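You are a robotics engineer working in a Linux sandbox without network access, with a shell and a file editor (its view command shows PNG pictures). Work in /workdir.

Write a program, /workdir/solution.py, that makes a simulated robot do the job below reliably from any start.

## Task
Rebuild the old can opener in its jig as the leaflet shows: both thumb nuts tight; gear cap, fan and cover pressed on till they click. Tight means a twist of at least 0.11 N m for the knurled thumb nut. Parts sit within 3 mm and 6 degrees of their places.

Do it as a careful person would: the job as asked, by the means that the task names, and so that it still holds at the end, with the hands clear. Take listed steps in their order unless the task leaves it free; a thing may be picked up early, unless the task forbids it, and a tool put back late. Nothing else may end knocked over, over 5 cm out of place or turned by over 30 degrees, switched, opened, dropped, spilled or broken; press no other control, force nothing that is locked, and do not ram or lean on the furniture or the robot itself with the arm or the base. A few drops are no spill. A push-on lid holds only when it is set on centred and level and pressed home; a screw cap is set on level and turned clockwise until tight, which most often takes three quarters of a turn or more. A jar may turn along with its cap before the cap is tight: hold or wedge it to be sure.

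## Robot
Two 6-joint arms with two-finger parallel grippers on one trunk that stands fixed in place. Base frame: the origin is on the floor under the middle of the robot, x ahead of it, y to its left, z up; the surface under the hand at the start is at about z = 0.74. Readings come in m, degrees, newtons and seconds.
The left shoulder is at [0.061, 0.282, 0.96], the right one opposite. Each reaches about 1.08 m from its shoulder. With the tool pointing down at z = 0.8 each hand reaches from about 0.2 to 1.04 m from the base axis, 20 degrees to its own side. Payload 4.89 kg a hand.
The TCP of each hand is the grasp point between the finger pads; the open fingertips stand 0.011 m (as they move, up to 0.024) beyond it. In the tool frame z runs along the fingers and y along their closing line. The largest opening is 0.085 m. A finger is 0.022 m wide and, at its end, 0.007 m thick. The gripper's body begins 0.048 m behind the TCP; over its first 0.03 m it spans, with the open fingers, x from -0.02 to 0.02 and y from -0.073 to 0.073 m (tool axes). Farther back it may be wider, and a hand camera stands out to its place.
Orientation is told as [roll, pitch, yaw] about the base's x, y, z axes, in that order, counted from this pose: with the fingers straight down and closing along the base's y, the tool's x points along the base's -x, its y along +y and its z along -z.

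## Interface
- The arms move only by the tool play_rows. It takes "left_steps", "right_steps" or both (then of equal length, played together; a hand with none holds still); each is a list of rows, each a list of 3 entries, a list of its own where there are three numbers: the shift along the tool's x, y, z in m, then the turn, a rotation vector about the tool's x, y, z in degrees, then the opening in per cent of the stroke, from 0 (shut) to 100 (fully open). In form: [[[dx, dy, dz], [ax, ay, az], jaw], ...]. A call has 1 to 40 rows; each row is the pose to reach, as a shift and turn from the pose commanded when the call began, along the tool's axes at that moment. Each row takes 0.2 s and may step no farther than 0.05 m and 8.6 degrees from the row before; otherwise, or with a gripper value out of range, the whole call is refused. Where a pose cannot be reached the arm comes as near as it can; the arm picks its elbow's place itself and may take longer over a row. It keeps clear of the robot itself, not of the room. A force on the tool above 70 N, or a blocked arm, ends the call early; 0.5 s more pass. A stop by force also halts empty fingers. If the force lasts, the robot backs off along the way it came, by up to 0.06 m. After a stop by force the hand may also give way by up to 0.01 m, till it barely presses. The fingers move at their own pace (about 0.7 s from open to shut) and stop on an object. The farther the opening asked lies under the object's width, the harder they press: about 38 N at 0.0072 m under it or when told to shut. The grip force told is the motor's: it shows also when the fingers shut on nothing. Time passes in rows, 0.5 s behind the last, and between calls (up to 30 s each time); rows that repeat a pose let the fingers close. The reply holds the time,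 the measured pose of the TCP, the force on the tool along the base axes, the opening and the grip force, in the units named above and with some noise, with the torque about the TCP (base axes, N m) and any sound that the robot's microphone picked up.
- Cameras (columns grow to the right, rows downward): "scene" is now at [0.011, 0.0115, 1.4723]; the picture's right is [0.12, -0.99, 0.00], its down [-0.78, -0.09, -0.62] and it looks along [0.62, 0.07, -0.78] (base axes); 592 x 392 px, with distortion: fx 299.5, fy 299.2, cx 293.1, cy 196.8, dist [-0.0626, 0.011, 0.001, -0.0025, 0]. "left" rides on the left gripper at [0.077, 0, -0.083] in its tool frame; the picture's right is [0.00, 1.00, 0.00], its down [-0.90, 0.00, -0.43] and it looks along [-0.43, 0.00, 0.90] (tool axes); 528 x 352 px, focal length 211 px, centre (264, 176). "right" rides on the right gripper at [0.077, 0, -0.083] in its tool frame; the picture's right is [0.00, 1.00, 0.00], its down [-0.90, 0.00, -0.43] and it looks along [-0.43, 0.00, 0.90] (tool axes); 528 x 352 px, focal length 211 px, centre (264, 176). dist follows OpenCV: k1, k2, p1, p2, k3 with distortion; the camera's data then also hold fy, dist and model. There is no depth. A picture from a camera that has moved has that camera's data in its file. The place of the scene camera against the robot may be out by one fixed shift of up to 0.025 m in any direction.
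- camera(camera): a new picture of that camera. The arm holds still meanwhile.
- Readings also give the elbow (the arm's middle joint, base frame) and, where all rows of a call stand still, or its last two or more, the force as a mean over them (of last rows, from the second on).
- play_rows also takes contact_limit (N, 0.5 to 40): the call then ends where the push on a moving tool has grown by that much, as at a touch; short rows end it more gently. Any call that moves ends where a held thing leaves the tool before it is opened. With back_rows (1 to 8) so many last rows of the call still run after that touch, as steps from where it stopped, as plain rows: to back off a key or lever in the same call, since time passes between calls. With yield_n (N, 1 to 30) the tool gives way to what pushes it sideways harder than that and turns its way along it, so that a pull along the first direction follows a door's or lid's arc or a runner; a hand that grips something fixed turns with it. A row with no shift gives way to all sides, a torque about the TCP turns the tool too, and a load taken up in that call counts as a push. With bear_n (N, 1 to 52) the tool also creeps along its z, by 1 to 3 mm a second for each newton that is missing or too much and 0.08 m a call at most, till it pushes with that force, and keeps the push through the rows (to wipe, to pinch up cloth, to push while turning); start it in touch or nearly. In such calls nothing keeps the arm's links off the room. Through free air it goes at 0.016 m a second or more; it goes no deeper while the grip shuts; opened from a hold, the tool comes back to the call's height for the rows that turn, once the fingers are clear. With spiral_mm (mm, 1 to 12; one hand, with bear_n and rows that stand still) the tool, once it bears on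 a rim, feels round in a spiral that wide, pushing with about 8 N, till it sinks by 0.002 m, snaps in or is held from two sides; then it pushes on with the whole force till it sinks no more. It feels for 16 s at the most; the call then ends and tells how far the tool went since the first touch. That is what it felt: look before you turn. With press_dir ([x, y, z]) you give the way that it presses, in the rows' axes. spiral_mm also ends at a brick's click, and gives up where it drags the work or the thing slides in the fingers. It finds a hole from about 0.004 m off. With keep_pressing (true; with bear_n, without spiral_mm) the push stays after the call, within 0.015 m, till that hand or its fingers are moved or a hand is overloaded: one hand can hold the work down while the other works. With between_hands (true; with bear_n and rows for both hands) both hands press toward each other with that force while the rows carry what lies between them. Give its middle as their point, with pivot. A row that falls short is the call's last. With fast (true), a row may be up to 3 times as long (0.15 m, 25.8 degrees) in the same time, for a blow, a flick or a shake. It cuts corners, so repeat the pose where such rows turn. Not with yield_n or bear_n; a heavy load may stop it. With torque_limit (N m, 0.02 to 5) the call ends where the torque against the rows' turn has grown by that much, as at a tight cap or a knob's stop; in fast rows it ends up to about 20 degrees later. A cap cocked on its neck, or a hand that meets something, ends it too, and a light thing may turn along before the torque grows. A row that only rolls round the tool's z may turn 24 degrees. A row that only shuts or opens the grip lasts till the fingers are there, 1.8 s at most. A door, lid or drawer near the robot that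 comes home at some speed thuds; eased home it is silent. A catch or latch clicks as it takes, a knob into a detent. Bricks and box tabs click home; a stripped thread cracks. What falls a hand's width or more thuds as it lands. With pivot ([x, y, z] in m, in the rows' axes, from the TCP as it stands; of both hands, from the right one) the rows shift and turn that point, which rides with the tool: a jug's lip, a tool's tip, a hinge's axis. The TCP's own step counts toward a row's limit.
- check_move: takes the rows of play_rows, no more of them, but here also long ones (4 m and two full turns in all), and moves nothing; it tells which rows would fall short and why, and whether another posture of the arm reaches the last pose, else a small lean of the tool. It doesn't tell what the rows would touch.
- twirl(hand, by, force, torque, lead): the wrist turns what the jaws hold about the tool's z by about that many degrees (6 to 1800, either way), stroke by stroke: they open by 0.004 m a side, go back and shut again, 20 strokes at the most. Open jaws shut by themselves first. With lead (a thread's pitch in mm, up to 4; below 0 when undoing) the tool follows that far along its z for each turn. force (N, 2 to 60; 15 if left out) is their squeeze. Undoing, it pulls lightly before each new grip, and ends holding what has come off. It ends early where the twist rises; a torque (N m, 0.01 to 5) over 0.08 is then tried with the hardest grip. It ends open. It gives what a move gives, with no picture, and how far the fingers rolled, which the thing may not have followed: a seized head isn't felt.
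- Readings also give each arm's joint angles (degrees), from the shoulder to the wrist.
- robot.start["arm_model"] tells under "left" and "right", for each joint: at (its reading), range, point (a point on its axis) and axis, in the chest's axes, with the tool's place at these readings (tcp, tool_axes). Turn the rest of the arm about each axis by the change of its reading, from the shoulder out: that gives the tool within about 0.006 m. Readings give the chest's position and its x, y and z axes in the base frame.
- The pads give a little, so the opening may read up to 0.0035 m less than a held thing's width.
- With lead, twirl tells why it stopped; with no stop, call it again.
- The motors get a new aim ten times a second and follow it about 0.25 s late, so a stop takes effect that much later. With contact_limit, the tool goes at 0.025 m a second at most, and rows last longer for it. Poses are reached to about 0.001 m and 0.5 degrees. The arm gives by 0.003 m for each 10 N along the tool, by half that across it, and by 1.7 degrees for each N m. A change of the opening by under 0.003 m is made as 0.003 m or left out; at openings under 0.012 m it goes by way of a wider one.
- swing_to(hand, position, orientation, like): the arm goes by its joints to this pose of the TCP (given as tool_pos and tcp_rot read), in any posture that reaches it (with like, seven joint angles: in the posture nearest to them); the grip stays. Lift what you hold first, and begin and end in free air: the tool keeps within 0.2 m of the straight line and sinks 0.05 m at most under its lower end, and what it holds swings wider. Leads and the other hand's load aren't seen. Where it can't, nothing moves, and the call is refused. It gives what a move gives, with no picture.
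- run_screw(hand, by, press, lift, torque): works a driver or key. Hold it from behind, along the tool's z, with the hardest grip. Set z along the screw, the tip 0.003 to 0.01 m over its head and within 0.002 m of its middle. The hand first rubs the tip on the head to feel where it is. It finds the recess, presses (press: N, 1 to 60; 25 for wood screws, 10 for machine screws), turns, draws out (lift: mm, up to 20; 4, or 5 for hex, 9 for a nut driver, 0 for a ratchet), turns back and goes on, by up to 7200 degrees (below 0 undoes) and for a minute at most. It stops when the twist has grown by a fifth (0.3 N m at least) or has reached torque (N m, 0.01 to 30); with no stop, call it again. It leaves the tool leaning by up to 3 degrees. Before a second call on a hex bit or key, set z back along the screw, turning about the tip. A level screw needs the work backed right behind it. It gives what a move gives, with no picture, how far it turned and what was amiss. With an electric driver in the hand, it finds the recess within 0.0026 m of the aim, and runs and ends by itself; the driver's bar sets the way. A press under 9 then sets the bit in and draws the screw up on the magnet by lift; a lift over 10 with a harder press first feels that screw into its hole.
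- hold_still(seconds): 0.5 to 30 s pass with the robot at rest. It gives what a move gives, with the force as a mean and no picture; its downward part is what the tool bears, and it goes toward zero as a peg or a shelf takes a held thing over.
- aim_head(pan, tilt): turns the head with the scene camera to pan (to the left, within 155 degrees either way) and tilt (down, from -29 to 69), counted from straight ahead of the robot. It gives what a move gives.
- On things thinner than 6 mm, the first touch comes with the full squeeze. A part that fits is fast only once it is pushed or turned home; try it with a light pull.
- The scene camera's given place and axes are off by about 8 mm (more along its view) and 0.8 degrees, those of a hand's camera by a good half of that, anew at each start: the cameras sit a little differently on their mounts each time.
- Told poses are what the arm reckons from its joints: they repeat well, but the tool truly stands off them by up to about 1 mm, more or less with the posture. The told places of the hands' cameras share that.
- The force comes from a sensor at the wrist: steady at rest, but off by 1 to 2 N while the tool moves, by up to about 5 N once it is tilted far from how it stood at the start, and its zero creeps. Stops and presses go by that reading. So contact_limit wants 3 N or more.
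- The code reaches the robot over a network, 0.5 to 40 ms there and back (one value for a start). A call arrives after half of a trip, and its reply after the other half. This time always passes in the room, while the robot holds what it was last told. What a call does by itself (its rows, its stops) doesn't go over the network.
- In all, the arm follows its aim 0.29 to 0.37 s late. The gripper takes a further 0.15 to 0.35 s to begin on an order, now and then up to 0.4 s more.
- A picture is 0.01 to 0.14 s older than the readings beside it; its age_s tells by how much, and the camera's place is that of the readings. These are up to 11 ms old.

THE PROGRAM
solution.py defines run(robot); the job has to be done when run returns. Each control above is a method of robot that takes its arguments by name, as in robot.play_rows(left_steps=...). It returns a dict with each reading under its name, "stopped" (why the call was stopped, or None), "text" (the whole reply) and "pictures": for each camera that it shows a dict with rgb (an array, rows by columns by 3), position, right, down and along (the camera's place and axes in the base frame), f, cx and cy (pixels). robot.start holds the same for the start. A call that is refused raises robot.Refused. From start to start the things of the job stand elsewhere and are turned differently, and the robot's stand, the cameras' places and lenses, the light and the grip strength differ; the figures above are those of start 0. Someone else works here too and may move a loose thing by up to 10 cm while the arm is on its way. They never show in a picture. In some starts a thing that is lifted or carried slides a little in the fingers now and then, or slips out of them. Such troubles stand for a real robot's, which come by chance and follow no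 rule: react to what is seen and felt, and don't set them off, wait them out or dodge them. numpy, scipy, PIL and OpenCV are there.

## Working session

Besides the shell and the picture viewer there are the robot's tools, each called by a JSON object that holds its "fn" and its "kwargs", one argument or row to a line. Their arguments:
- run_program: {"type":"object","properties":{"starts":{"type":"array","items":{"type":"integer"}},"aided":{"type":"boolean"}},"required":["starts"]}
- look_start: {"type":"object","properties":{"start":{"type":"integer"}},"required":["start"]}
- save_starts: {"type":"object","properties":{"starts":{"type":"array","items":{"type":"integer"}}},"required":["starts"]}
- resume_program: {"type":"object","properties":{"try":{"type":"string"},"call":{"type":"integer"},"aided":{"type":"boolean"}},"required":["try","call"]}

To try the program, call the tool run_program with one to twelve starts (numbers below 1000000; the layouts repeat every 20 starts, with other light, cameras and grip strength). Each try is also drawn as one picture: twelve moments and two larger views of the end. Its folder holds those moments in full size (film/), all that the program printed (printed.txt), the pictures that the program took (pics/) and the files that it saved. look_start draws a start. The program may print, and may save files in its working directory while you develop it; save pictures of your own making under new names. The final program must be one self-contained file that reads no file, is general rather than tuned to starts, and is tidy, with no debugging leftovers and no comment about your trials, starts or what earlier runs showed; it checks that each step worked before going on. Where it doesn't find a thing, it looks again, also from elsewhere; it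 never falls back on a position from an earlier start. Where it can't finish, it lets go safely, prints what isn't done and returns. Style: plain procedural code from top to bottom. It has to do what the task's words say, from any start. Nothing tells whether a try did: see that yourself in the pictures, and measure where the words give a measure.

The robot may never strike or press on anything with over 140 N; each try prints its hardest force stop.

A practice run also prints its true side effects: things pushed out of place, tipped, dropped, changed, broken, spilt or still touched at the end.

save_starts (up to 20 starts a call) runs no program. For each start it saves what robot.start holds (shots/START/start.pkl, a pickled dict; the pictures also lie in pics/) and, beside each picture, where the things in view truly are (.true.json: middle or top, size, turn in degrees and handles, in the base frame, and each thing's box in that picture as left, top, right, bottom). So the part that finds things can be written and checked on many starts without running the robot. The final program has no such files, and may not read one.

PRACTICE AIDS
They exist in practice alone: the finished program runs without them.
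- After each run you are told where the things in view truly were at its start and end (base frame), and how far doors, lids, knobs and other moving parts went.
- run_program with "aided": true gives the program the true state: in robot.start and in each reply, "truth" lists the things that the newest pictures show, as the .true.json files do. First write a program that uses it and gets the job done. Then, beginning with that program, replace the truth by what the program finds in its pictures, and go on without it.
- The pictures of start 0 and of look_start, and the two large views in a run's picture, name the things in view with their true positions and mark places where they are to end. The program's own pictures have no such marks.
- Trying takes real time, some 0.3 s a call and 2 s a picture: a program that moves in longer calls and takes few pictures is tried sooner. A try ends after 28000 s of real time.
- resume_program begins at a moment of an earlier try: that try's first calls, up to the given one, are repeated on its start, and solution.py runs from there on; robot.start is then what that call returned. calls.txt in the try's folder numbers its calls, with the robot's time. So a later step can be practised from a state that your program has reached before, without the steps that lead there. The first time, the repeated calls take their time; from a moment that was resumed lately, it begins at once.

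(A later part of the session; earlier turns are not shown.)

```bash
cd /workdir && cat src/10_head.py src/20_shapes.py src/30_geom.py src/35_room.py
```

```text
"""Rebuilds the old can opener in its jig, in the order of the leaflet.

Lengths are in millimetres and angles in degrees. A pose is a 4 x 4 matrix. Every part is described as a few
cylinders and boxes; these shapes serve to find it in the pictures, to measure it and to keep clear of it.
The housing's frame lies on the table under the rotor's boss, with x away from the robot and y to the left.
"""
import math

import cv2
import numpy as np
from scipy.ndimage import gaussian_filter, maximum_filter
from scipy.spatial.transform import Rotation

TABLE = 740.0
STROKE = 85.0
CLEARANCE = 125.0
TIGHT = 0.11
THREAD_TURN = 2200
STROKE_TURN = 110
DOWN = np.diag([-1.0, 1.0, -1.0, 1.0])


class Trouble(Exception):
    """A step did not go as planned and can be begun again."""


class Defeat(Exception):
    """The job cannot be finished."""


# ---------------------------------------------------------------- the kit and the bench

def cyl(r, z0, z1, x=0.0, y=0.0, bore=0.0):
    return dict(round=True, x=x, y=y, a=r, b=r, z0=z0, z1=z1, hole=bore)


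def box(a, b, z0, z1, x=0.0, y=0.0, wall=0.0):
    """A box of half sizes a and b; with a wall it is an open frame."""
    return dict(round=False, x=x, y=y, a=a, b=b, z0=z0, z1=z1, hole=wall)


def part(model, colour, mark, size, width, low, aside=0.0, belly=None, two_ended=False):
    """A kind of part, with its foot at the origin.

    It shows a patch of that colour and size around the point mark. The fingers close on it along its y, across that
    width, with their tips low above its foot and aside from its middle. If it has fallen over they take it by its
    belly, given as a height and a width. A two-ended part may go in either way up.
    """
    return dict(model=model, colour=colour, mark=np.array(mark, float), size=size, width=width, low=low, aside=aside,
                belly=belly or (low + 4, width), two_ended=two_ended, round=model[0]["round"])


def step(kind, x, y, entry, seat, rest=None, yaw=0, finish=None):
    """Where a part goes, with the heights of its foot as it meets its place, when home and where the hand leaves it."""
    return dict(kind=kind, x=x, y=y, yaw=yaw, entry=entry, seat=seat, rest=rest or seat, finish=finish)


PARTS = {
    "cover": part([box(117, 56, 0, 78), box(38, 13.1, 92, 94.3)]
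                  + [box(1.65, 31.7, 78, 78, x=side * x) for side in (-1, 1) for x in range(60, 101, 10)],
                  "cream", (0, 0, 78), 100, width=26, low=80),
    "holder": part([box(75.5, 20, 0, 20), cyl(4.3, 20, 20, x=48), cyl(3.9, 20, 47.7, x=-52), cyl(2.85, 20, 49.6, x=-4)],
                   "wood", (0, 0, 20), 50, width=40, low=2),
    "stator": part([box(21.7, 38, 0, 20, x=2.2), box(13.2, 34, 0, 20, x=37.1), box(15, 19, 0, 29.5, x=38),
                    cyl(14, 20, 20), cyl(3, 20, 20, y=30), cyl(3, 20, 20, y=-30)],
                   "copper", (38, 0, 29), 16, width=76, low=3, aside=8),
    "gear": part([cyl(31.7, 0, 8.4, bore=4), cyl(7.5, 8.4, 17.8, bore=4)],
                 "white", (0, 0, 9), 30, width=15.5, low=9.7, belly=(4.2, 62)),
    "idler": part([cyl(27.4, 12, 17.2), cyl(7.1, 17.2, 26, bore=3.1), cyl(7.5, 0, 12, bore=3.1)],
                  "red", (0, 0, 17), 27, width=14.5, low=18.3, belly=(14.6, 54)),
    "weight": part([box(10, 38, 0, 32)], "grey", (0, 0, 28), 26, width=76, low=20, belly=(16, 76), two_ended=True),
    "bridge": part([box(9, 38, 0, 8), cyl(4.5, 8, 8), cyl(3.05, 8, 8, y=30), cyl(3.05, 8, 8, y=-30)],
                   "white", (0, 0, 8), 26, width=76, low=1.5, two_ended=True),
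    "fan": part([cyl(18.85, 0, 1.6), cyl(7, 11, 12)], "blue", (0, 0, 7), 18, width=38, low=1.5),
    "rotor": part([cyl(12.9, 38.8, 57), cyl(4, 57, 84), cyl(6.7, 18.6, 38.8), cyl(4, 0, 18.6)],
                  "white", (0, 0, 55), 13, width=8, low=60, belly=(48, 26)),
    "switch": part([box(5, 14, 0, 20), box(2, 3, 20, 23)], "black", (0, 0, 16), 11, width=28, low=12, aside=7),
    "bush": part([cyl(9, 7.3, 15, bore=4.3), cyl(5.8, 0, 7.3, bore=4.3)], "bronze", (0, 0, 13), 9, width=18, low=8.5),
    "nut": part([cyl(8.7, 0, 10, bore=2.9)], "brass", (0, 0, 8), 9, width=18, low=3, belly=(5, 18), two_ended=True),
    "spacer": part([cyl(6, 0, 20, bore=2.8)], "brass", (0, 0, 16), 7, width=12, low=11, two_ended=True),
    "cap": part([cyl(7.8, 0, 9.7), cyl(3.9, 0, 0)], "black", (0, 0, 8), 8, width=16, low=2),
    "shaft": part([cyl(3.9, 0, 43.7)], "steel", (0, 0, 25), 8, width=8, low=24, two_ended=True),
    "pin": part([cyl(2.85, 0, 45.6)], "black", (0, 0, 25), 8, width=6, low=24, two_ended=True)}
SLENDER = ("shaft", "pin", "rotor")

# The tilts at which a part comes to rest, where these are not simply on its foot, its side or its head.
TILTS = {"cover": [0], "holder": [0], "stator": [0], "gear": [0, 160, 180], "idler": [0, 30, 150],
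         "bush": [0, 66, 90, 180], "rotor": [0, 80, 90, 100]}

STEPS = [
    step("bush", 0, 72, 24.2, 17), step("bush", 0, 0, 24.2, 17),
    step("shaft", 0, 72, 32, 16), step("pin", 0, 33, 31.7, 16),
    step("gear", 0, 72, 61, 32),
    step("cap", 0, 72, 61, 54, 55.3, finish="press"), step("idler", 0, 33, 63, 31.7),
    step("rotor", 0, 0, 32, 16),
    step("spacer", 30, 0, 96, 34, 44), step("spacer", -30, 0, 96, 34, 44),
    step("stator", 0, 0, 100, 54, yaw=-90),
    step("bridge", 0, 0, 100, 74, yaw=-90),
    step("nut", 30, 0, 96, 82, 86, finish="screw"), step("nut", -30, 0, 96, 82, 86, finish="screw"),
    step("fan", 0, 0, 101, 91, 94, finish="press"),
    step("switch", 0, -70, 24.7, 16, yaw=-90), step("weight", 0, -96.8, 26.8, 16, yaw=-90),
    step("cover", 0, 0, 37, 30, 31.5, yaw=-90, finish="press")]

# Against the green mat, as logarithms: red over green, blue over green and brightness; then how far each may be off.
COLOURS = {
    "cream": (0.11, 0.07, 0.40, 0.06, 0.08, 0.20), "white": (0.10, 0.17, 0.45, 0.07, 0.07, 0.20),
    "steel": (0.10, 0.17, 0.10, 0.07, 0.07, 0.45), "grey": (0.09, 0.20, -0.15, 0.07, 0.07, 0.25),
    "black": (0.10, 0.17, -0.75, 0.08, 0.09, 0.35), "wood": (0.45, -0.03, -0.35, 0.13, 0.10, 0.35),
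    "red": (0.90, 0.00, -0.25, 0.20, 0.15, 0.40), "blue": (-0.30, 0.45, -0.05, 0.20, 0.20, 0.50),
    "copper": (0.55, -0.45, -0.10, 0.18, 0.30, 0.45), "bronze": (0.42, -0.35, -0.15, 0.15, 0.20, 0.50),
    "brass": (0.22, -0.50, -0.10, 0.12, 0.28, 0.50)}

STUDS = [cyl(2.5, 35, 95.7, x=30), cyl(2.5, 35, 95.7, x=-30)]
FITTINGS = STUDS + [
    cyl(10.75, 17, 24.2, y=72, bore=6.2), cyl(10.75, 17, 24.2, bore=6.2), cyl(6.8, 17, 31.7, y=33, bore=3.15),
    cyl(6.5, 17, 35, x=30), cyl(6.5, 17, 35, x=-30), box(15.9, 2.95, 17, 54.9, y=-39),
    box(17.65, 8.75, 17, 24.7, y=-70, wall=3.1), box(41.7, 13.65, 17, 26.8, y=-96.8, wall=3)]
HOUSING = FITTINGS + [box(49.5, 111.45, 36.8, 36.8), box(55.9, 118.3, 30, 30)]

# What the arms keep clear of, in the housing's frame.
JIG = [box(71, 138, 0, 14), box(56, 118, 0, 17), box(45, 7, 0, 60, y=127), box(94, 12, 0, 6)] + [
    s for side in (-1, 1) for s in (box(3.5, 118, 0, 37, x=side * 53), box(56, 3.5, 0, 37, y=side * 115),
                                    box(7, 92, 0, 28, x=side * 63), box(30, 8, 0, 28, y=side * 127))]
LEAFLET = [box(120, 205, 0, 1.2 * z + 15, x=336 + 0.51 * z, y=-162) for z in (0, 15, 33, 54, 80, 111, 148, 192, 225)]
TAP_KIT = [cyl(19, 0, 27, x=90, y=-461), cyl(18, 0, 20, x=-58, y=-494), cyl(18, 0, 20, x=10, y=-493),
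           box(190, 200, 0, 45, x=85, y=-713), box(190, 200, 0, 120, x=85, y=-780)]
WALLS = [box(900, 50, 0, 900, y=640), box(50, 900, 0, 900, x=490)]


# ---------------------------------------------------------------- geometry

def pose(x=0.0, y=0.0, z=0.0, yaw=0.0):
    return shifted([x, y, z], [0, 0, yaw])


def shifted(shift, turn=(0, 0, 0)):
    T = np.eye(4)
    T[:3, :3] = Rotation.from_rotvec(turn, degrees=True).as_matrix()
    T[:3, 3] = shift
    return T


def inv(T):
    return np.linalg.inv(T)


def apply(T, points):
    return np.asarray(points, float) @ T[:3, :3].T + T[:3, 3]


def yaw_of(T):
    return math.degrees(math.atan2(-T[0, 1], T[1, 1]))


def lean_of(T):
    """How far a tool is turned about its closing line from straight down; positive lifts its camera."""
    return math.degrees(math.atan2(T[2, 0], -T[2, 2]))


def tool(x, y, z, yaw=0.0, lean=0.0):
    return pose(x, y, z, yaw) @ DOWN @ shifted([0, 0, 0], [0, lean, 0])


def raised(T, by):
    return shifted([0, 0, by]) @ T


def turned(T, yaws):
    """Pose T, turned about the upright through its origin by each of the angles."""
    return [pose(*T[:3, 3], yaw) @ shifted(-T[:3, 3]) @ T for yaw in yaws]


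def apart(A, B):
    return float(np.linalg.norm(A[:3, 3] - B[:3, 3]))


def summit(points):
    """The middle of the highest points."""
    return points[points[:, 2] > points[:, 2].max() - 0.6].mean(0)


def turn_of(T):
    return Rotation.from_matrix(T[:3, :3]).as_rotvec(degrees=True)


def wrap(angle, period=360.0):
    return (angle + period / 2) % period - period / 2


def tip_depth(width):
    """How far the fingertips stand beyond the TCP; they swing on an arc as they shut."""
    return math.sqrt(57.5 ** 2 - (width / 2 - 5.65) ** 2) - 33.0


def spread(half, step):
    n = int(np.clip(2 * half / step, 2, 30))
    return ((np.arange(n) + 0.5) / n * 2 - 1) * half


def edge_points(model, eye, step=2.0):
    """Points on the edges of a model as seen from eye, and the edges' directions there."""
    points, ways = [], []

    def add(x, y, z, way):
        p = np.stack(np.broadcast_arrays(x + s["x"], y + s["y"], z), -1)
        points.append(p)
        ways.append(np.broadcast_to(way, p.shape))

    for s in model:
        solid = bool(s["z1"] > s["z0"])
        z = (s["z0"] + s["z1"]) / 2 + spread((s["z1"] - s["z0"]) / 2, step)
        rims = [(0.0, s["z1"])] + [(0.0, s["z0"])] * solid
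        if s["round"]:
            for inset, height in rims + [(s["a"] - s["hole"], height) for _, height in rims if s["hole"]]:
                r = s["a"] - inset
                t = np.linspace(0, 2 * np.pi, 4 * int(np.clip(1.6 * r / step, 4, 15)), endpoint=False)
                add(r * np.cos(t), r * np.sin(t), height, np.c_[-np.sin(t), np.cos(t), 0 * t])
            dx, dy = eye[0] - s["x"], eye[1] - s["y"]
            for side in (-1, 1) * solid:
                t = math.atan2(dy, dx) + side * math.acos(s["a"] / max(s["a"], math.hypot(dx, dy)))
                add(s["a"] * math.cos(t), s["a"] * math.sin(t), z, [0, 0, 1.0])
        else:
            for inset, height in rims + [(s["hole"], s["z1"])] * bool(s["hole"]):
                a, b = s["a"] - inset, s["b"] - inset
                for side in (-1, 1):
                    add(spread(0.92 * a, step), side * b, height, [1.0, 0, 0])
                    add(side * a, spread(0.92 * b, step), height, [0, 1.0, 0])
            for i, j in [(-1, -1), (-1, 1), (1, -1), (1, 1)] * solid:
                add(i * s["a"], j * s["b"], z, [0, 0, 1.0])
    return np.vstack(points), np.vstack(ways)


def hull(model):
    """Points all over a model's edges."""
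    return edge_points(model, (0, 0, 0), 6.0)[0]


def hidden(model, points, eye, skin=0.12):
    """Which of the points the model hides from eye."""
    points, d = points.T.copy(), (eye - points).T.copy()
    d[abs(d) < 1e-9] = 1e-9
    out = np.zeros(points.shape[1], bool)
    for s in model:
        if s["z1"] <= s["z0"]:
            continue
        q = points - [[s["x"]], [s["y"]], [(s["z0"] + s["z1"]) / 2]]
        half = np.array([[s["a"]], [s["b"]], [(s["z1"] - s["z0"]) / 2]]) - skin
        middle, span = -q / d, abs(half / d)
        t0, t1 = (middle - span).max(0, initial=0), (middle + span).min(0, initial=1)
        if s["round"]:
            a, b = (d[:2] ** 2).sum(0), (d[:2] * q[:2]).sum(0)
            root = np.sqrt(np.maximum(b * b - a * ((q[:2] ** 2).sum(0) - half[0] ** 2), 0))
            t0, t1 = np.maximum(t0, (-b - root) / a), np.minimum(t1, (-b + root) / a)
        hit = t1 > t0
        if s["hole"] and not s["round"]:
            inner = half[:2] - s["hole"] + 2 * skin
            hit &= ~np.all([(abs(q + d * t)[:2] < inner).all(0) for t in (t0, t1)], 0)
        out |= hit
    return out


def gripper_points(width):
    """Points on the underside of the gripper and its camera, in the tool frame."""
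    tip, inner = tip_depth(width), width / 2
    outline = [(inner, tip, 11), (inner + 7, tip, 11), (inner + 13.5, tip - 6, 11), (inner + 33, tip - 47, 14),
               (max(inner + 33, 68), -70, 14)]
    points = []
    for a, b in zip(outline, outline[1:]):
        for y, z, half in np.linspace(a, b, 5):
            points += [(x, side * y, z) for x in np.linspace(-half, half, 5) for side in (-1, 1)]
    points += [(x, side * (inner + y), tip - 44) for x in (-20, 20) for y in (0, 7, 14) for side in (-1, 1)]
    points += [(x, y, -48) for x in (-20, 0, 20) for y in range(-30, 31, 15)]
    points += [(x, y, -66) for x in range(-56, 105, 16) for y in range(-32, 33, 16)]
    points += [(x, y, -130) for x in (-60, 0, 60, 104) for y in (-60, 0, 60)]
    return np.array(points, float)


def gap(points, things):
    """For each row of points its least distance from the things, which are taken as solid down to the table."""
    least = np.full(points.shape[:-1], 99.0)
    for thing in things:
        p = apply(inv(thing["T"]), points)
        for s in thing["model"]:
            x, y = abs(p[..., 0] - s["x"]), abs(p[..., 1] - s["y"])
            if s["round"]:
                aside = np.hypot(x, y) - s["a"]
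            else:
                x, y = x - s["a"], y - s["b"]
                aside = np.hypot(np.maximum(x, 0), np.maximum(y, 0)) + np.minimum(np.maximum(x, y), 0)
            above = p[..., 2] - s["z1"]
            outside = np.hypot(np.maximum(aside, 0), np.maximum(above, 0))
            least = np.minimum(least, outside + np.minimum(np.maximum(aside, above), 0))
    return least.min(-1)


def seat_of(bench, task, height=None):
    """The pose of a step's part when it is home, or with its foot at another height."""
    return bench["housing"] @ pose(task["x"], task["y"], height or task["seat"], task["yaw"])


def built_shapes(bench):
    """The shapes of the parts that are in, in the housing's frame."""
    shapes = []
    for task in bench["done"]:
        for s in PARTS[task["kind"]]["model"]:
            x, y, z = apply(pose(task["x"], task["y"], task["seat"], task["yaw"]), [s["x"], s["y"], 0])
            a, b = (s["b"], s["a"]) if task["yaw"] else (s["a"], s["b"])
            shapes.append(dict(s, x=x, y=y, a=a, b=b, z0=s["z0"] + z, z1=s["z1"] + z))
    return shapes


def loose_things(bench, but=None):
    return [thing for thing in bench["things"] if thing["sure"] and thing is not but]


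def work(bench):
    """The jig and the housing with all that is in it."""
    return dict(T=bench["housing"], model=JIG + FITTINGS + built_shapes(bench))


def obstacles(bench, but=None):
    return [work(bench), dict(T=bench["housing"], model=LEAFLET + TAP_KIT + WALLS)] + loose_things(bench, but)


def wrist_joints(hand, T):
    """Where the wrist's joints are with the tool at T, or None if that is beyond the arm's reach or roll."""
    centre = T[:3, 3] - 242 * T[:3, 2]
    dx, dy, _ = centre - hand["shoulder"]
    azimuth = math.atan2(dy, dx) + hand["side"] * math.asin(134 / max(134, math.hypot(dx, dy)))
    normal = np.array([-math.sin(azimuth), math.cos(azimuth), 0])
    forward = np.cross(T[:3, 2], normal)
    middle = centre - 100 * forward / np.linalg.norm(forward)
    first = middle + hand["side"] * 127 * normal
    roll = math.degrees(math.atan2(forward @ T[:3, 1], -forward @ T[:3, 0]))
    if 158 < np.linalg.norm(first - hand["shoulder"]) < 800 and first[0] > 173 and abs(roll) < 160:
        return np.array([centre, middle, first])
    return None


def arm_fits(hand, poses, things):
    """For each pose of the tool, whether the arm reaches it and stays off the table and the things."""
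    joints = [wrist_joints(hand, T) for T in poses]
    joints = np.array([np.zeros((3, 3)) if j is None else j for j in joints])
    return (joints[..., 2].min(1) > TABLE + 72) & (gap(joints, things) > 68)


def can_reach(hand, poses, things, lift=40.0):
    """For each pose of the tool, whether the arm fits there and can lift straight up from it."""
    return arm_fits(hand, poses, things) & arm_fits(hand, [raised(T, lift) for T in poses], things)
```

```bash
cd /workdir && cat src/40_arm.py src/50_eye.py src/55_cal.py
```

```text
# ---------------------------------------------------------------- moving

def note(hand, reply):
    """Keeps the readings of a reply."""
    name = hand["name"]
    T = np.eye(4)
    T[:3, :3] = Rotation.from_euler("xyz", reply[name + "_tcp_rot"], degrees=True).as_matrix()
    T[:3, 3] = np.array(reply[name + "_tool_pos"]) * 1000
    hand.update(pose=T @ DOWN, width=reply[name + "_width"] * 1000, twist=reply[name + "_moment"][2],
                stopped=reply["stopped"] or "", clicked=hand["clicked"] or "snap" in str(reply.get("heard")))


def new_hand(robot, name):
    start = robot.start
    shoulder = (np.array(start["chest position"]) + start["arm_model"][name]["point"][0]) * 1000
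    hand = dict(robot=robot, name=name, side=1 if name == "left" else -1, shoulder=shoulder, jaw=STROKE, load=None,
                clicked=False, mat=None, first_views=None)
    note(hand, start)
    hand["mount"] = inv(hand["pose"]) @ camera_pose(start["pictures"][name])
    return hand


def has_lost(hand):
    return hand["load"] and ("left the tool" in hand["stopped"] or hand["width"] < hand["load"]["width"] - 5)


def play(hand, rows, jaws=None, **options):
    """Plays poses that are given in the tool's present frame."""
    jaws = jaws or [hand["jaw"]] * len(rows)
    steps = [[(T[:3, 3] / 1000).tolist(), turn_of(T).tolist(), jaw / STROKE * 100] for T, jaw in zip(rows, jaws)]
    try:
        note(hand, hand["robot"].play_rows(**{hand["name"] + "_steps": steps}, **options))
    except hand["robot"].Refused as refusal:
        raise Trouble(f"a move was refused: {refusal}") from refusal
    hand["jaw"] = jaws[-1]
    if has_lost(hand):
        raise Trouble(f"the {hand['load']['kind']} slipped out of the fingers")


def line(A, B, pace, turn_pace=8.0):
    """Even steps from pose A to pose B."""
    turn = turn_of(inv(A) @ B)
    n = max(1, math.ceil(apart(A, B) / pace), math.ceil(np.linalg.norm(turn) / turn_pace))
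    rows = [A @ shifted([0, 0, 0], turn * k / n) for k in range(1, n + 1)]
    for k, T in enumerate(rows, 1):
        T[:3, 3] += (B[:3, 3] - A[:3, 3]) * k / n
    return rows


def go(hand, *targets, pace=45.0, **options):
    """Goes straight through the target poses and rests at the last."""
    rows = [hand["pose"]]
    for target in targets:
        rows += line(rows[-1], target, pace)
    start, rows = rows[0], rows[1:] + rows[-1:] * 2
    for k in range(0, len(rows), 40):
        play(hand, [inv(start) @ T for T in rows[k:k + 40]], **options)
        if hand["stopped"] and "contact_limit" in options:
            return
        if hand["stopped"]:
            raise Trouble(f"the {hand['name']} arm was {hand['stopped']}")
        start = rows[min(k + 39, len(rows) - 1)]


def settle(hand, target):
    """Takes out what is left between the tool and the target; the arm only moves by whole millimetres."""
    for _ in range(3):
        miss = target[:3, 3] - hand["pose"][:3, 3]
        if abs(miss[:2]).max() < 0.55 and abs(turn_of(inv(hand["pose"]) @ target)).max() < 0.35:
            return
        go(hand, shifted(np.round(miss) - miss) @ target)


def sink(hand, depth):
    """Lowers the tool by up to depth, slowly at both ends, till it touches something."""
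    depths = [0.0]
    while depths[-1] < depth and len(depths) < 40:
        depths.append(min(depth, depths[-1] + (4.0 if 7 < depths[-1] < depth - 11 else 1.2)))
    play(hand, [shifted(-hand["pose"][2, :3] * d) for d in depths[1:] + depths[-1:]], contact_limit=4)


def set_jaw(hand, width):
    hand["jaw"] = float(np.clip(width, 0, STROKE))
    play(hand, [np.eye(4)] * 2)


def hand_points(hand):
    """Points on the gripper and on what it holds, in the tool frame."""
    points, load = gripper_points(min(hand["jaw"], hand["width"])), hand["load"]
    return np.vstack([points, apply(load["held"], hull(load["model"]))]) if load else points


def aloft(bench, hand, T):
    """The pose over T at which the hand passes above all things, drawn toward the jig as far as the arm needs."""
    T = raised(T, max(0.0, TABLE + CLEARANCE - apply(T, hand_points(hand))[:, 2].min()))
    inward = np.append(bench["housing"][:2, 3] - T[:2, 3], 0)
    poses = [shifted(inward * k) @ T for k in np.linspace(0, 1, 50)]
    return poses[np.argmax(arm_fits(hand, poses, [dict(T=bench["housing"], model=WALLS)]))]


def rise(bench, hand):
    """The way straight up from where the hand is, slow at first."""
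    top = aloft(bench, hand, hand["pose"])
    return [raised(hand["pose"], by) for by in (3, 8, 15, 25, 40) if hand["pose"][2, 3] + by < top[2, 3]] + [top, top]


def travel(bench, hand, target):
    """Goes up, across and down to the target. It turns on the way across, away from the leaflet."""
    way, top = rise(bench, hand), aloft(bench, hand, target)
    A, B = (shifted([min(0.0, bench["housing"][0, 3] + 130 - T[0, 3]), 0, 0]) @ T for T in (way[-1], top))
    middle = tool(*(A[:3, 3] + B[:3, 3]) / 2, (yaw_of(A) + yaw_of(B)) / 2, (lean_of(A) + lean_of(B)) / 2)
    go(hand, *way, A, aloft(bench, hand, middle), B, top, *[target] * int(target[2, 3] < top[2, 3]))


def park(bench, hand):
    target = tool(480, bench["housing"][1, 3] + 330 * hand["side"], TABLE + 280)
    if apart(hand["pose"], target) > 20:
        travel(bench, hand, target)


def take_turn(bench, hand):
    """Gets the other hand out of the way."""
    for other in bench["hands"]:
        if other is not hand:
            park(bench, other)


# ---------------------------------------------------------------- pictures

def camera_pose(picture):
    T = np.eye(4)
    T[:3, :3] = Rotation.from_matrix(np.stack([picture[k] for k in ("right", "down", "along")], 1)).as_matrix()
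    T[:3, 3] = np.array(picture["position"]) * 1000
    return T


def make_view(picture, T, tool_pose=None, width=STROKE):
    """A picture with its camera's pose T, and for each pixel the way and the sharpness of the edge through it."""
    image = cv2.GaussianBlur(picture["rgb"].astype(np.float32), (0, 0), 0.6)
    soft = cv2.GaussianBlur(np.sqrt(image), (0, 0), 0.8)
    gx, gy = (cv2.Sobel(soft, cv2.CV_32F, k, 1 - k, scale=0.125) for k in (1, 0))
    edges = np.stack([(gx * gx).sum(2), 2 * (gx * gy).sum(2), (gy * gy).sum(2)], -1)
    return dict(T=T, tool=tool_pose, width=width, image=image, edges=edges / (edges[..., :1] + edges[..., 2:] + 0.04),
                f=np.array([picture["f"], picture.get("fy", picture["f"])]), dist=picture.get("dist"),
                centre=np.array([picture["cx"], picture["cy"]]) - 0.5, screens=[])


def look(hand):
    picture = hand["robot"].camera(camera=hand["name"])["pictures"][hand["name"]]
    return dict(make_view(picture, hand["pose"] @ hand["mount"], hand["pose"], hand["width"]), mat=hand["mat"])


def pixels(view, points):
    """Where points of the base frame lie in a picture."""
    p = apply(inv(view["T"]), points)
    q = p[..., :2] / np.maximum(p[..., 2:], 1.0)
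    if view["dist"] is not None:
        k1, k2, p1, p2, _ = view["dist"]
        r2 = (q ** 2).sum(-1, keepdims=True)
        q = q * (1 + k1 * r2 + k2 * r2 ** 2 + 2 * (q @ [p2, p1])[..., None]) + r2 * [p2, p1]
    return q * view["f"] + view["centre"]


def in_sight(view, points, margin=1.0):
    """Which points lie inside the picture and are not behind the gripper or one of the view's screens."""
    uv = pixels(view, points)
    seen = (uv > 2).all(1) & (uv < np.array(view["image"].shape[1::-1]) - 3).all(1)
    tip, inner = tip_depth(view["width"]), view["width"] / 2
    gripper = [box(20, 120, -130, -45)] + [s for side in (-1, 1) for s in (
        box(11, 7, -30, tip, y=side * (inner + 7)), box(20, 30, -50, tip - 38, y=side * (inner + 28)),
        box(12, 10, -50, tip - 22, y=side * (inner + 12)))]
    for thing in [dict(T=view["tool"], model=gripper)] + view["screens"]:
        back = inv(thing["T"])
        seen[seen] = ~hidden(thing["model"], apply(back, points[seen]), apply(back, view["T"][:3, 3]), -margin)
    return seen


def sample(image, uv):
    flat = uv.reshape(-1, 2).astype(np.float32)
    grid = np.resize(flat, (len(flat) // 1000 + 1, 1000, 2)) if len(flat) else np.zeros((1, 1000, 2), np.float32)
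    out = cv2.remap(image, grid[..., 0], grid[..., 1], cv2.INTER_CUBIC, borderMode=cv2.BORDER_REPLICATE)
    return out.reshape(-1, *image.shape[2:])[:len(flat)].reshape(*uv.shape[:-1], *image.shape[2:])


def visible_edges(view, model, T, step=2.0):
    """The model's edge points in sight, with their pixels and the edges' normals in the picture."""
    eye = apply(inv(T), view["T"][:3, 3])
    points, ways = edge_points(model, eye, step)
    world = apply(T, points)
    uv = pixels(view, world)
    along = pixels(view, apply(T, points + 0.1 * ways)) - uv
    length = np.linalg.norm(along, axis=1)
    keep = in_sight(view, world) & ~hidden(model, points, eye)
    keep &= length * np.linalg.norm(eye - points, axis=1) > 0.02 * view["f"][0]
    return points[keep], uv[keep], along[keep, ::-1] * [-1, 1] / length[keep, None]


def match_edges(view, model, T, reach):
    """For each edge point, the picture's edge within reach pixels across it, and a weight for its contrast."""
    points, uv, normal = visible_edges(view, model, T)
    s = np.arange(-reach - 1, reach + 1.01, 0.25)
    across = uv[:, None] + normal[:, None] * s[:, None]
    profile = sum(sample(view["image"], across + k * normal[:, None, ::-1] * [1, -1]) for k in (-1, 0, 1)) / 3
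    slope, s = np.linalg.norm(profile[:, 4:] - profile[:, :-4], axis=2), s[3:-3]
    left, middle, right = slope[:, :-2], slope[:, 1:-1], slope[:, 2:]
    merit = np.sqrt(middle) * (middle >= left) * (middle > right) * np.exp(-0.5 * (s / (0.6 * reach)) ** 2)
    best = np.arange(len(uv)), merit.argmax(1)
    a, b, c = left[best], middle[best], right[best]
    offset = s[best[1]] + 0.25 * np.clip((a - c) / (2 * (a - 2 * b + c) - 1e-9), -0.5, 0.5)
    return points, uv + normal * offset[:, None], normal, np.clip((b - 5) / 25, 0, 1) * (merit[best] > 0)


def misfit(view, T, matches):
    points, found, normal, _ = matches
    return ((pixels(view, apply(T, points)) - found) * normal).sum(1)


def closeness(views, model, T):
    """For each of the model's edge points in sight, from 0 to 1, how truly it lies on an edge of the picture."""
    matches = [match_edges(view, model, T, 1.5) for view in views]
    return np.concatenate([np.sqrt(m[3]) * np.exp(-misfit(view, T, m) ** 2) for view, m in zip(views, matches)])


def fit(views, model, T, free, reaches=(3, 2, 1.5, 1.2), frame=None):
    """Moves pose T till the model's edges lie on those of the pictures.

    free tells by how much each of the three shifts and turns may be off, where 0 holds it fixed. They are taken along
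    the base's axes through T's origin, or in the given frame.
    """
    frame = shifted(T[:3, 3]) if frame is None else frame
    free, local = np.array(free, float), inv(frame) @ T
    axes = np.diag(free)[free > 0]
    x = np.zeros(len(axes))

    def at(x):
        return frame @ shifted(*np.split(x @ axes, 2)) @ local

    for reach in reaches:
        matches = [match_edges(view, model, at(x), reach) for view in views]
        contrast = np.concatenate([m[3] for m in matches])

        def errors(x):
            return np.concatenate([misfit(view, at(x), m) for view, m in zip(views, matches)])

        for _ in range(3):
            r = errors(x)
            J = np.stack([errors(x + 1e-3 * e) - r for e in np.eye(len(x))], 1) * 1e3
            w = contrast / (1 + (r / (0.35 * reach)) ** 2)
            x = x - np.linalg.solve(J.T @ (J * w[:, None]) + np.eye(len(x)), J.T @ (w * r) + x)
    return at(x)


def lattice(span, pitch, rises=(0.0,)):
    """Level shifts of up to span, on one or more heights."""
    steps = np.arange(-span, span + 0.01, pitch)
    return np.stack(np.meshgrid(steps, steps, rises), -1).reshape(-1, 3)


def seek(views, model, poses, shifts=np.zeros((1, 3)), step=3.0, doubt=5):
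    """Of the poses and their shifts, the one at which the model's edges best meet the pictures', and its score.

    doubt counts as so many edge points that meet nothing, which lowers the score of a pose that is mostly hidden.
    """
    best, best_score = poses[0], 0.0
    for T in poses:
        scores, count = np.zeros(len(shifts)), 0
        for view in views:
            points, _, n = visible_edges(view, model, T, step)
            uv = np.rint(pixels(view, apply(T, points) + shifts[:, None])).astype(int)
            u, v = np.moveaxis(np.clip(uv, 0, np.array(view["image"].shape[1::-1]) - 1), -1, 0)
            wanted = np.c_[n[:, 0] ** 2 - 0.3, n.prod(1), n[:, 1] ** 2 - 0.3] / 0.7
            scores += np.einsum("spk,pk->s", view["edges"][v, u], wanted)
            count += len(points)
        scores /= count + doubt
        if scores.max() > best_score:
            best, best_score = shifted(shifts[scores.argmax()]) @ T, scores.max()
    return best, best_score


def calibrate(hand, views, housing):
    """Finds how the hand's camera truly sits, and the housing's pose, from several pictures of the housing."""
    scale = np.array([4, 4, 4, 0.5, 0.5, 0.5, 10, 10, 3.0])
    x = np.zeros(9)

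    def at(x):
        v = x * scale
        for view in views:
            view["T"] = view["tool"] @ hand["mount"] @ shifted(v[:3], v[3:6])
        return housing @ pose(v[6], v[7], 0, v[8])

    def errors(x):
        T = at(x)
        return np.concatenate([misfit(view, T, m) for view, m in zip(views, matches)])

    for span, reach in ((12, 1.5), (3, 1.5), (0, 1.5), (0, 1.2)):
        T = at(x)
        matches = []
        for view in views:
            own = T
            if span:
                ray = (view["T"][:3, 3] - T[:3, 3]) / (view["T"][2, 3] - T[2, 3])
                poses = [shifted(ray * dz) @ T for dz in np.linspace(-1.25, 1.25, 11) * span]
                own = seek([view], HOUSING, poses, lattice(span, span / 8), 5)[0]
                own = fit([view], HOUSING, own, (2, 2, 2, 1, 1, 1), (2.5, 2, 1.5))
            matches.append(match_edges(view, HOUSING, own, reach))
        contrast = np.concatenate([m[3] for m in matches])
        for k in range(4):
            r = errors(x)
            J = np.stack([errors(x + 1e-3 * e) - r for e in np.eye(9)], 1) * 1e3
            w = contrast / (1 + (r / (0.35 * reach + span / (k + 1) ** 2)) ** 2)
            x = x - np.linalg.solve(J.T @ (J * w[:, None]) + np.eye(9), J.T @ (w * r) + x)
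    found, residual = at(x), float(np.median(abs(errors(x)[contrast > 0.3])))
    hand["mount"] = inv(views[0]["tool"]) @ views[0]["T"]
    return found, residual
```

```bash
cd /workdir && cat src/60_find.py
```

```text
# ---------------------------------------------------------------- finding the parts

def mat_colour(views, housing):
    points = apply(housing, [(x, side * y, 0) for x in range(-90, 200, 10) for y in range(160, 350, 10)
                             for side in (-1, 1)])
    return np.median(np.vstack([sample(v["image"], pixels(v, points[in_sight(v, points)])) for v in views]), 0)


def likeness(view, colour):
    """How well each pixel matches a colour."""
    red, green, blue = np.moveaxis(np.log((view["image"] + 8) / (view["mat"] + 8)), -1, 0)
    tint = np.stack([red - green, blue - green, (red + green + blue) / 3], -1)
    off = (tint - COLOURS[colour][:3]) / COLOURS[colour][3:]
    return np.exp(-0.5 * (off ** 2).sum(-1)).astype(np.float32)


def change(view, earlier):
    """How much each pixel differs from an earlier picture that was taken from the same place."""
    now, then = np.log(view["image"] + 12), np.log(earlier["image"] + 12)
    now -= np.median((now - then).reshape(-1, 3), 0)
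    near = np.ones((3, 3), np.uint8)
    beyond = np.maximum(now - cv2.dilate(then, near), cv2.erode(then, near) - now).max(2)
    return np.clip(beyond / 0.12 - 0.2, 0, 1)


def occupied(bench):
    """The things among which no part that is looked for can be."""
    return [dict(T=bench["housing"], model=built_shapes(bench) + LEAFLET + TAP_KIT)] + loose_things(bench)


def spots(bench, views, hints, size, heights):
    """The places where the hints of several pictures agree best on a patch of that size, at one of the heights."""
    x, y = np.meshgrid(np.arange(-330, 420, 3.0), np.arange(-540, 570, 3.0))
    found = []
    for height in heights:
        grid = apply(bench["housing"], np.stack([x, y, np.full(x.shape, height)], -1))
        votes, weights = np.zeros(x.shape), np.full(x.shape, 0.2)
        for view, hint in zip(views, hints):
            distance = np.linalg.norm(grid - view["T"][:3, 3], axis=2)
            seen = distance < 520
            seen[seen] = in_sight(view, grid[seen], 3.0)
            weight = (300 / distance[seen]) ** 2
            votes[seen] += weight * sample(hint, pixels(view, grid[seen]))
            weights[seen] += weight
        votes = (votes / weights) ** 2
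        patch = gaussian_filter(votes, 0.18 * size) - gaussian_filter(votes, 0.36 * size)
        peaks = (patch == maximum_filter(patch, 5)) & (patch > 0.0005)
        peaks[peaks] = gap(grid[peaks][:, None], occupied(bench)) > 1.0
        found += zip(patch[peaks], grid[peaks])
    best = []
    for _, spot in sorted(found, key=lambda f: -f[0]):
        if len(best) < 60 and all(np.linalg.norm((spot - other)[:2]) > 15 for other in best):
            best.append(spot)
    return best


def colour_share(views, kind, T):
    """How much of the part's outline in the pictures is filled with its colour."""
    shares = []
    for view in views:
        uv = visible_edges(view, PARTS[kind]["model"], T)[1]
        inside = np.zeros(view["image"].shape[:2], np.uint8)
        if len(uv) > 2:
            cv2.fillConvexPoly(inside, cv2.convexHull(np.rint(uv).astype(np.int32)), 1)
        patch = dict(view, image=view["image"][inside > 0])
        shares.append(likeness(patch, PARTS[kind]["colour"]).mean() if inside.any() else 0.0)
    return float(np.mean(shares))


def new_thing(kind, T, sure=True):
    return dict(kind=kind, model=PARTS[kind]["model"], T=T, sure=sure)


def core_points(kind, T):
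    """Points well inside a part, to tell whether it would run into another."""
    points = hull(PARTS[kind]["model"][:1])
    return apply(T, points.mean(0) + np.vstack([0.6 * (points - points.mean(0)), np.zeros(3)]))


def standing(bench, views, kind, spot):
    """A part that stands on the table with its mark near the spot, and how well it fits the pictures; or None."""
    spec = PARTS[kind]
    size, model = spec["size"], spec["model"]
    views = [v for v in views if in_sight(v, spot[None], 4.0)[0]]
    views = sorted(views, key=lambda v: np.linalg.norm(v["T"][:3, 3] - spot))[:4]
    if len(views) < (2 if size < 60 else 1):
        return None
    yaws = [0] if spec["round"] else np.arange(0, 360 if kind in ("stator", "holder") else 180, min(9, 300 / size))
    poses = [pose(*spot[:2], TABLE, yaw) @ pose(-spec["mark"][0]) for yaw in yaws]
    T = seek(views[:3], model, poses, lattice(3 + 0.6 * size, 1 + size / 40), 2 + size / 10)[0]
    rises = (0, 3) if gap(T[None, :3, 3], [work(bench)]) < 6 else (0,)
    T = seek(views, model, turned(T, [0] if spec["round"] else (-2, 0, 2)), lattice(2 + size / 10, 1.0, rises))[0]
    T = fit(views, model, T, (3, 3, 0, 0, 0, 0 if spec["round"] else 3), (2.5, 1.5))
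    score = seek(views, model, [T], step=2.0)[1]
    return dict(new_thing(kind, T), merit=score + 0.5 * colour_share(views, kind, T)) if score > 0.55 else None


def first_of(bench, kind):
    """A loose part of that kind; one whose place is in doubt comes first."""
    return min((thing for thing in bench["things"] if thing["kind"] == kind), key=lambda thing: thing["sure"])


def forget(bench, thing):
    bench["things"] = [other for other in bench["things"] if other is not thing]


def fill_holder(bench):
    """Notes the shaft and the pin as standing in their slots of the holder."""
    holder = first_of(bench, "holder")
    holder["model"] = holder["model"][:1]
    for thing in bench["things"]:
        if "slot" in thing and holder["sure"]:
            thing.update(T=holder["T"] @ pose(thing["slot"], 0, 4), sure=True)


def take_stock(bench, views):
    """Finds the parts on the table, the large ones first. Those that are not seen are noted as unsure."""
    wanted = [task["kind"] for task in STEPS] + ["holder"]
    fixed = dict(T=bench["housing"], model=[box(66, 133, 0, 100)] + LEAFLET + TAP_KIT)
    screens = [dict(T=bench["housing"], model=[box(56, 134, 0, 36)] + LEAFLET + TAP_KIT)]
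    views = [dict(view, screens=screens) for view in views]
    for group in (["cover"], ["holder"], ["stator"], ["gear"], ["idler"], ["weight"], ["bridge"], ["fan"], ["rotor"],
                  ["switch", "cap"], ["bush", "nut", "spacer"]):
        guesses = []
        for kind in group:
            spec = PARTS[kind]
            hints = [likeness(view, spec["colour"]) for view in views]
            free = [spot for spot in spots(bench, views, hints, spec["size"], spec["mark"][2:])
                    if gap(np.array([[*spot[:2], TABLE]]), [fixed] + bench["things"]) > 0]
            count = 16 if spec["round"] else 8 if spec["size"] < 60 else 2
            guesses += [standing(bench, views, kind, spot) for spot in free[:count]]
        for thing in sorted(filter(None, guesses), key=lambda t: -t["merit"]):
            kind = thing["kind"]
            if kind in wanted and gap(core_points(kind, thing["T"]), [fixed] + bench["things"]) > 0:
                wanted.remove(kind)
                bench["things"].append(thing)
                screens += [thing] * (PARTS[kind]["size"] > 20)
    unseen = {kind: new_thing(kind, bench["housing"] @ pose(-150), False) for kind in wanted}
    for kind, shape in zip(("shaft", "pin"), PARTS["holder"]["model"][2:]):
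        unseen[kind]["slot"] = shape["x"]
    bench["things"] += [dict(unseen[kind]) for kind in wanted]
    fill_holder(bench)


def resting(bench, views, kind, spot, again=True):
    """A part that rests near the spot in any way, on the table or on other things; or None."""
    spec = PARTS[kind]
    model, points = spec["model"], hull(spec["model"])
    length = np.ptp(points, axis=0).max()
    around, things = spot[:2] + lattice(12, 4)[:, :2], obstacles(bench)
    levels = [0] + [h for h in range(6, 100, 9) if gap(np.insert(around, 2, TABLE + h - 5, 1), things) < 0]
    shifts = lattice(min(15 + length / 3, 60), float(np.clip(length / 35, 1.5, 4)), (-3, 0, 3) if levels[1:] else (0,))
    near = [cv2.dilate(likeness(view, spec["colour"]), np.ones((7, 7), np.uint8)) for view in views]
    tinted = [dict(view, edges=view["edges"] * np.clip(3 * n, 0.3, 1)[..., None]) for view, n in zip(views, near)]
    guesses = []
    for tilt in TILTS.get(kind, [0, 90] + [180] * (not spec["two_ended"])):
        P = shifted([0, 0, 0], [0, tilt, 0]) @ shifted(-spec["mark"])
        P = raised(P, TABLE - apply(P, points)[:, 2].min())
        whole = 180 if spec["two_ended"] or kind in ("cover", "switch") and tilt != 90 else 360
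        yaws = [0] if spec["round"] and tilt % 180 == 0 else np.arange(0, whole, np.clip(380 / length, 4, 15))
        for sector in np.array_split(yaws, min(len(yaws), whole // 90)):
            poses = [pose(*spot[:2], level, yaw) @ P for level in levels for yaw in sector]
            T = seek(tinted, model, poses, shifts, 2 + length / 20, 80)[0]
            if length > 60:
                T = seek(views, model, turned(T, (-2, -1, 0, 1, 2)), lattice(length // 17, 1.0))[0]
            T = levelled(kind, fit(views, model, T, (2, 2, 2, 3, 3, 3), frame=shifted(apply(T, spec["mark"]))))
            guesses.append(fit(views, model, T, (2, 2, 0, 0, 0, 3), (1.5, 1.2), shifted(apply(T, spec["mark"]))))
    taken = occupied(bench) + [dict(T=bench["housing"], model=STUDS)] * (kind in SLENDER)
    guesses = [T for T in guesses if gap(apply(T, spec["mark"])[None], taken) > 1.5
               and colour_share(views, kind, T) > (0.04 if kind in ("stator", "pin") else 0.14)]
    if not guesses:
        return None
    T = max(guesses, key=lambda T: (closeness(views, model, T) - 0.3).sum())
    merit = seek(views, model, [T], step=2.0)[1] + closeness(views, model, T).mean()
    if again and merit < 1.25 and np.linalg.norm((apply(T, spec["mark"]) - spot)[:2]) > 10:
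        return resting(bench, views, kind, apply(T, spec["mark"]), False)
    return new_thing(kind, T) if merit > 1.06 else None


def levelled(kind, T):
    """A measured pose with its y axis level, and squarely on the table where it is nearly so."""
    spec = PARTS[kind]
    axis, mark = T[:3, 2], apply(T, spec["mark"])
    tilt = math.degrees(math.acos(np.clip(axis[2], -1, 1)))
    if abs(wrap(tilt, 90)) < (3 if kind == "rotor" and tilt > 45 else 8):
        tilt -= wrap(tilt, 90)
    yaw = math.degrees(math.atan2(axis[1], axis[0])) if spec["round"] or 45 < tilt < 135 else yaw_of(T)
    T = pose(*mark, yaw) @ shifted([0, 0, 0], [0, tilt, 0]) @ shifted(-spec["mark"])
    above = apply(T, hull(spec["model"]))[:, 2].min() - TABLE
    return raised(T, -above) if above < 2.5 else T


# ---------------------------------------------------------------- looking about

def guess_housing(view):
    """Where the scene camera sees something of the housing's colour and size in front of the robot."""
    x, y = np.meshgrid(np.arange(450, 900, 4.0), np.arange(-300, 400, 4.0), indexing="ij")
    top = sample(view["image"], pixels(view, np.stack([x, y, np.full(x.shape, TABLE + 30)], -1)))
    inner = np.zeros((35, 67), np.float32)
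    inner[4:-4, 5:-5] = 1
    match = cv2.filter2D(top @ np.float32([1, 1, -1.3]), -1, inner / inner.sum() - (1 - inner) / (1 - inner).sum())
    best = np.argmax(match * (x < 800) * (y < 250))
    return pose(x.flat[best], y.flat[best], TABLE)


def survey(bench, hand, aside=0.0):
    """Pictures of the hand's half of the bench."""
    take_turn(bench, hand)
    hand["jaw"] = STROKE
    views = []
    for x, y, lean in ((120, 100, 0), (120, 100, -20), (120, 290, -20), (120, 310, 0), (20, 360, 0), (-40, 100, 0),
                       (-200, 100, 0), (-200, 320, 0), (-90, 330, 0)):
        T = pose(*bench["origin"]) @ tool(x + aside, (y + aside) * hand["side"], TABLE + 200, 0, lean)
        if views:
            go(hand, aloft(bench, hand, T))
        else:
            travel(bench, hand, T)
        views.append(look(hand))
    return views


def get_bearings(bench, hand):
    """Finds the housing with the hand's camera, calibrates that camera on it and surveys the hand's half."""
    take_turn(bench, hand)
    for x, y in ((0, 0), (-60, 0), (0, 90), (0, -90)):
        guess = bench["housing"] @ pose(x, y)
        travel(bench, hand, guess @ tool(20, 0, 170))
        views = [look(hand)]
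        T, score = seek(views, HOUSING, turned(guess, (-4, -2, 0, 2, 4)), lattice(64, 2), 6)
        if score > 0.4:
            break
    else:
        raise Trouble("the housing is not to be seen")
    bench["housing"] = fit(views, HOUSING, T, (9, 9, 0, 0, 0, 3))
    bench["origin"] = bench["housing"][:2, 3]
    for x, y, z, yaw in ((35, 0, 125, 0), (25, 35, 135, 60), (25, -35, 135, -60)):
        go(hand, pose(*bench["origin"]) @ tool(x, y, TABLE + z, yaw))
        views.append(look(hand))
    wide = survey(bench, hand)
    bench["housing"], residual = calibrate(hand, views + [wide[k] for k in (0, 5, 6)], bench["housing"])
    if residual > 0.8:
        raise Trouble(f"the {hand['name']} camera cannot be calibrated")
    for view in wide:
        view["T"] = view["tool"] @ hand["mount"]
    hand["mat"] = mat_colour(views + wide, bench["housing"])
    hand["first_views"] = [dict(view, mat=hand["mat"]) for view in wide]


def measure_housing(bench, view):
    """Follows the housing, which has some play in its jig."""
    model = HOUSING + built_shapes(bench)
    T, score = seek([view], model, turned(bench["housing"], (-1, 0, 1)), lattice(4, 0.5), 4)
    if score > 0.3:
        bench["housing"] = fit([view], model, T, (1, 1, 0, 0, 0, 1), (2, 1.5, 1.2))


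def hands_by_side(bench, point):
    return sorted(bench["hands"], key=lambda hand: -hand["side"] * (point[1] - bench["housing"][1, 3]))


def inspect(bench, kind, spot):
    """Looks at a spot from three sides; the part of that kind that rests there, or None."""
    hand = hands_by_side(bench, spot)[0]
    take_turn(bench, hand)
    hand["jaw"] = STROKE
    screens = [work(bench)] + loose_things(bench)
    views = []
    for yaw in (-65, 0, 65):
        over = pose(min(spot[0], bench["housing"][0, 3] + 180), spot[1], spot[2], yaw) @ tool(10, 0, 70)
        travel(bench, hand, aloft(bench, hand, over))
        views.append(dict(look(hand), screens=screens))
    return resting(bench, views, kind, spot)


def flipped(kind, T):
    """The pose of a two-ended part, with its ends exchanged."""
    return T @ shifted([0, 0, PARTS[kind]["model"][0]["z1"]], [0, 180, 0])


def search(bench, lost):
    """Finds a part again: where it was last, then wherever the bench has changed, then from other viewpoints."""
    kind = lost["kind"]
    if "slot" in lost:
        for thing in bench["things"]:
            thing["sure"] &= "slot" not in thing
        search(bench, first_of(bench, "holder"))
        fill_holder(bench)
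        del lost["slot"]
    lost["sure"] = False
    bench["searched"].add(kind)
    spec, last = PARTS[kind], apply(lost["T"], PARTS[kind]["mark"])
    thing = inspect(bench, kind, last)
    for aside, hand in [(aside, hand) for aside in (0.0, -45.0) for hand in hands_by_side(bench, last)]:
        if thing:
            break
        views = survey(bench, hand, aside)
        hints = [likeness(view, spec["colour"]) for view in views]
        if not aside:
            hints = [(0.3 + 0.7 * hint) * change(view, first)
                     for hint, view, first in zip(hints, views, hand["first_views"])]
        screens = [dict(T=bench["housing"], model=LEAFLET + TAP_KIT)]
        views = [dict(view, screens=screens) for view in views]
        for spot in spots(bench, views, hints, spec["size"], (5, 13, 22, 32, 44, 58, 78))[:4]:
            thing = thing or inspect(bench, kind, spot)
    if not thing:
        return False
    # Where the ends look alike, the head is the end that points as before, or the way that the part has toppled.
    moved = apply(thing["T"], spec["mark"]) - last
    if spec["two_ended"] and thing["T"][:3, 2] @ (lost["T"][:3, 2].round(1) + moved * [0.002, 0.002, 0]) < -0.001:
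        thing["T"] = flipped(kind, thing["T"])
    lost.update(thing)
    return True
```

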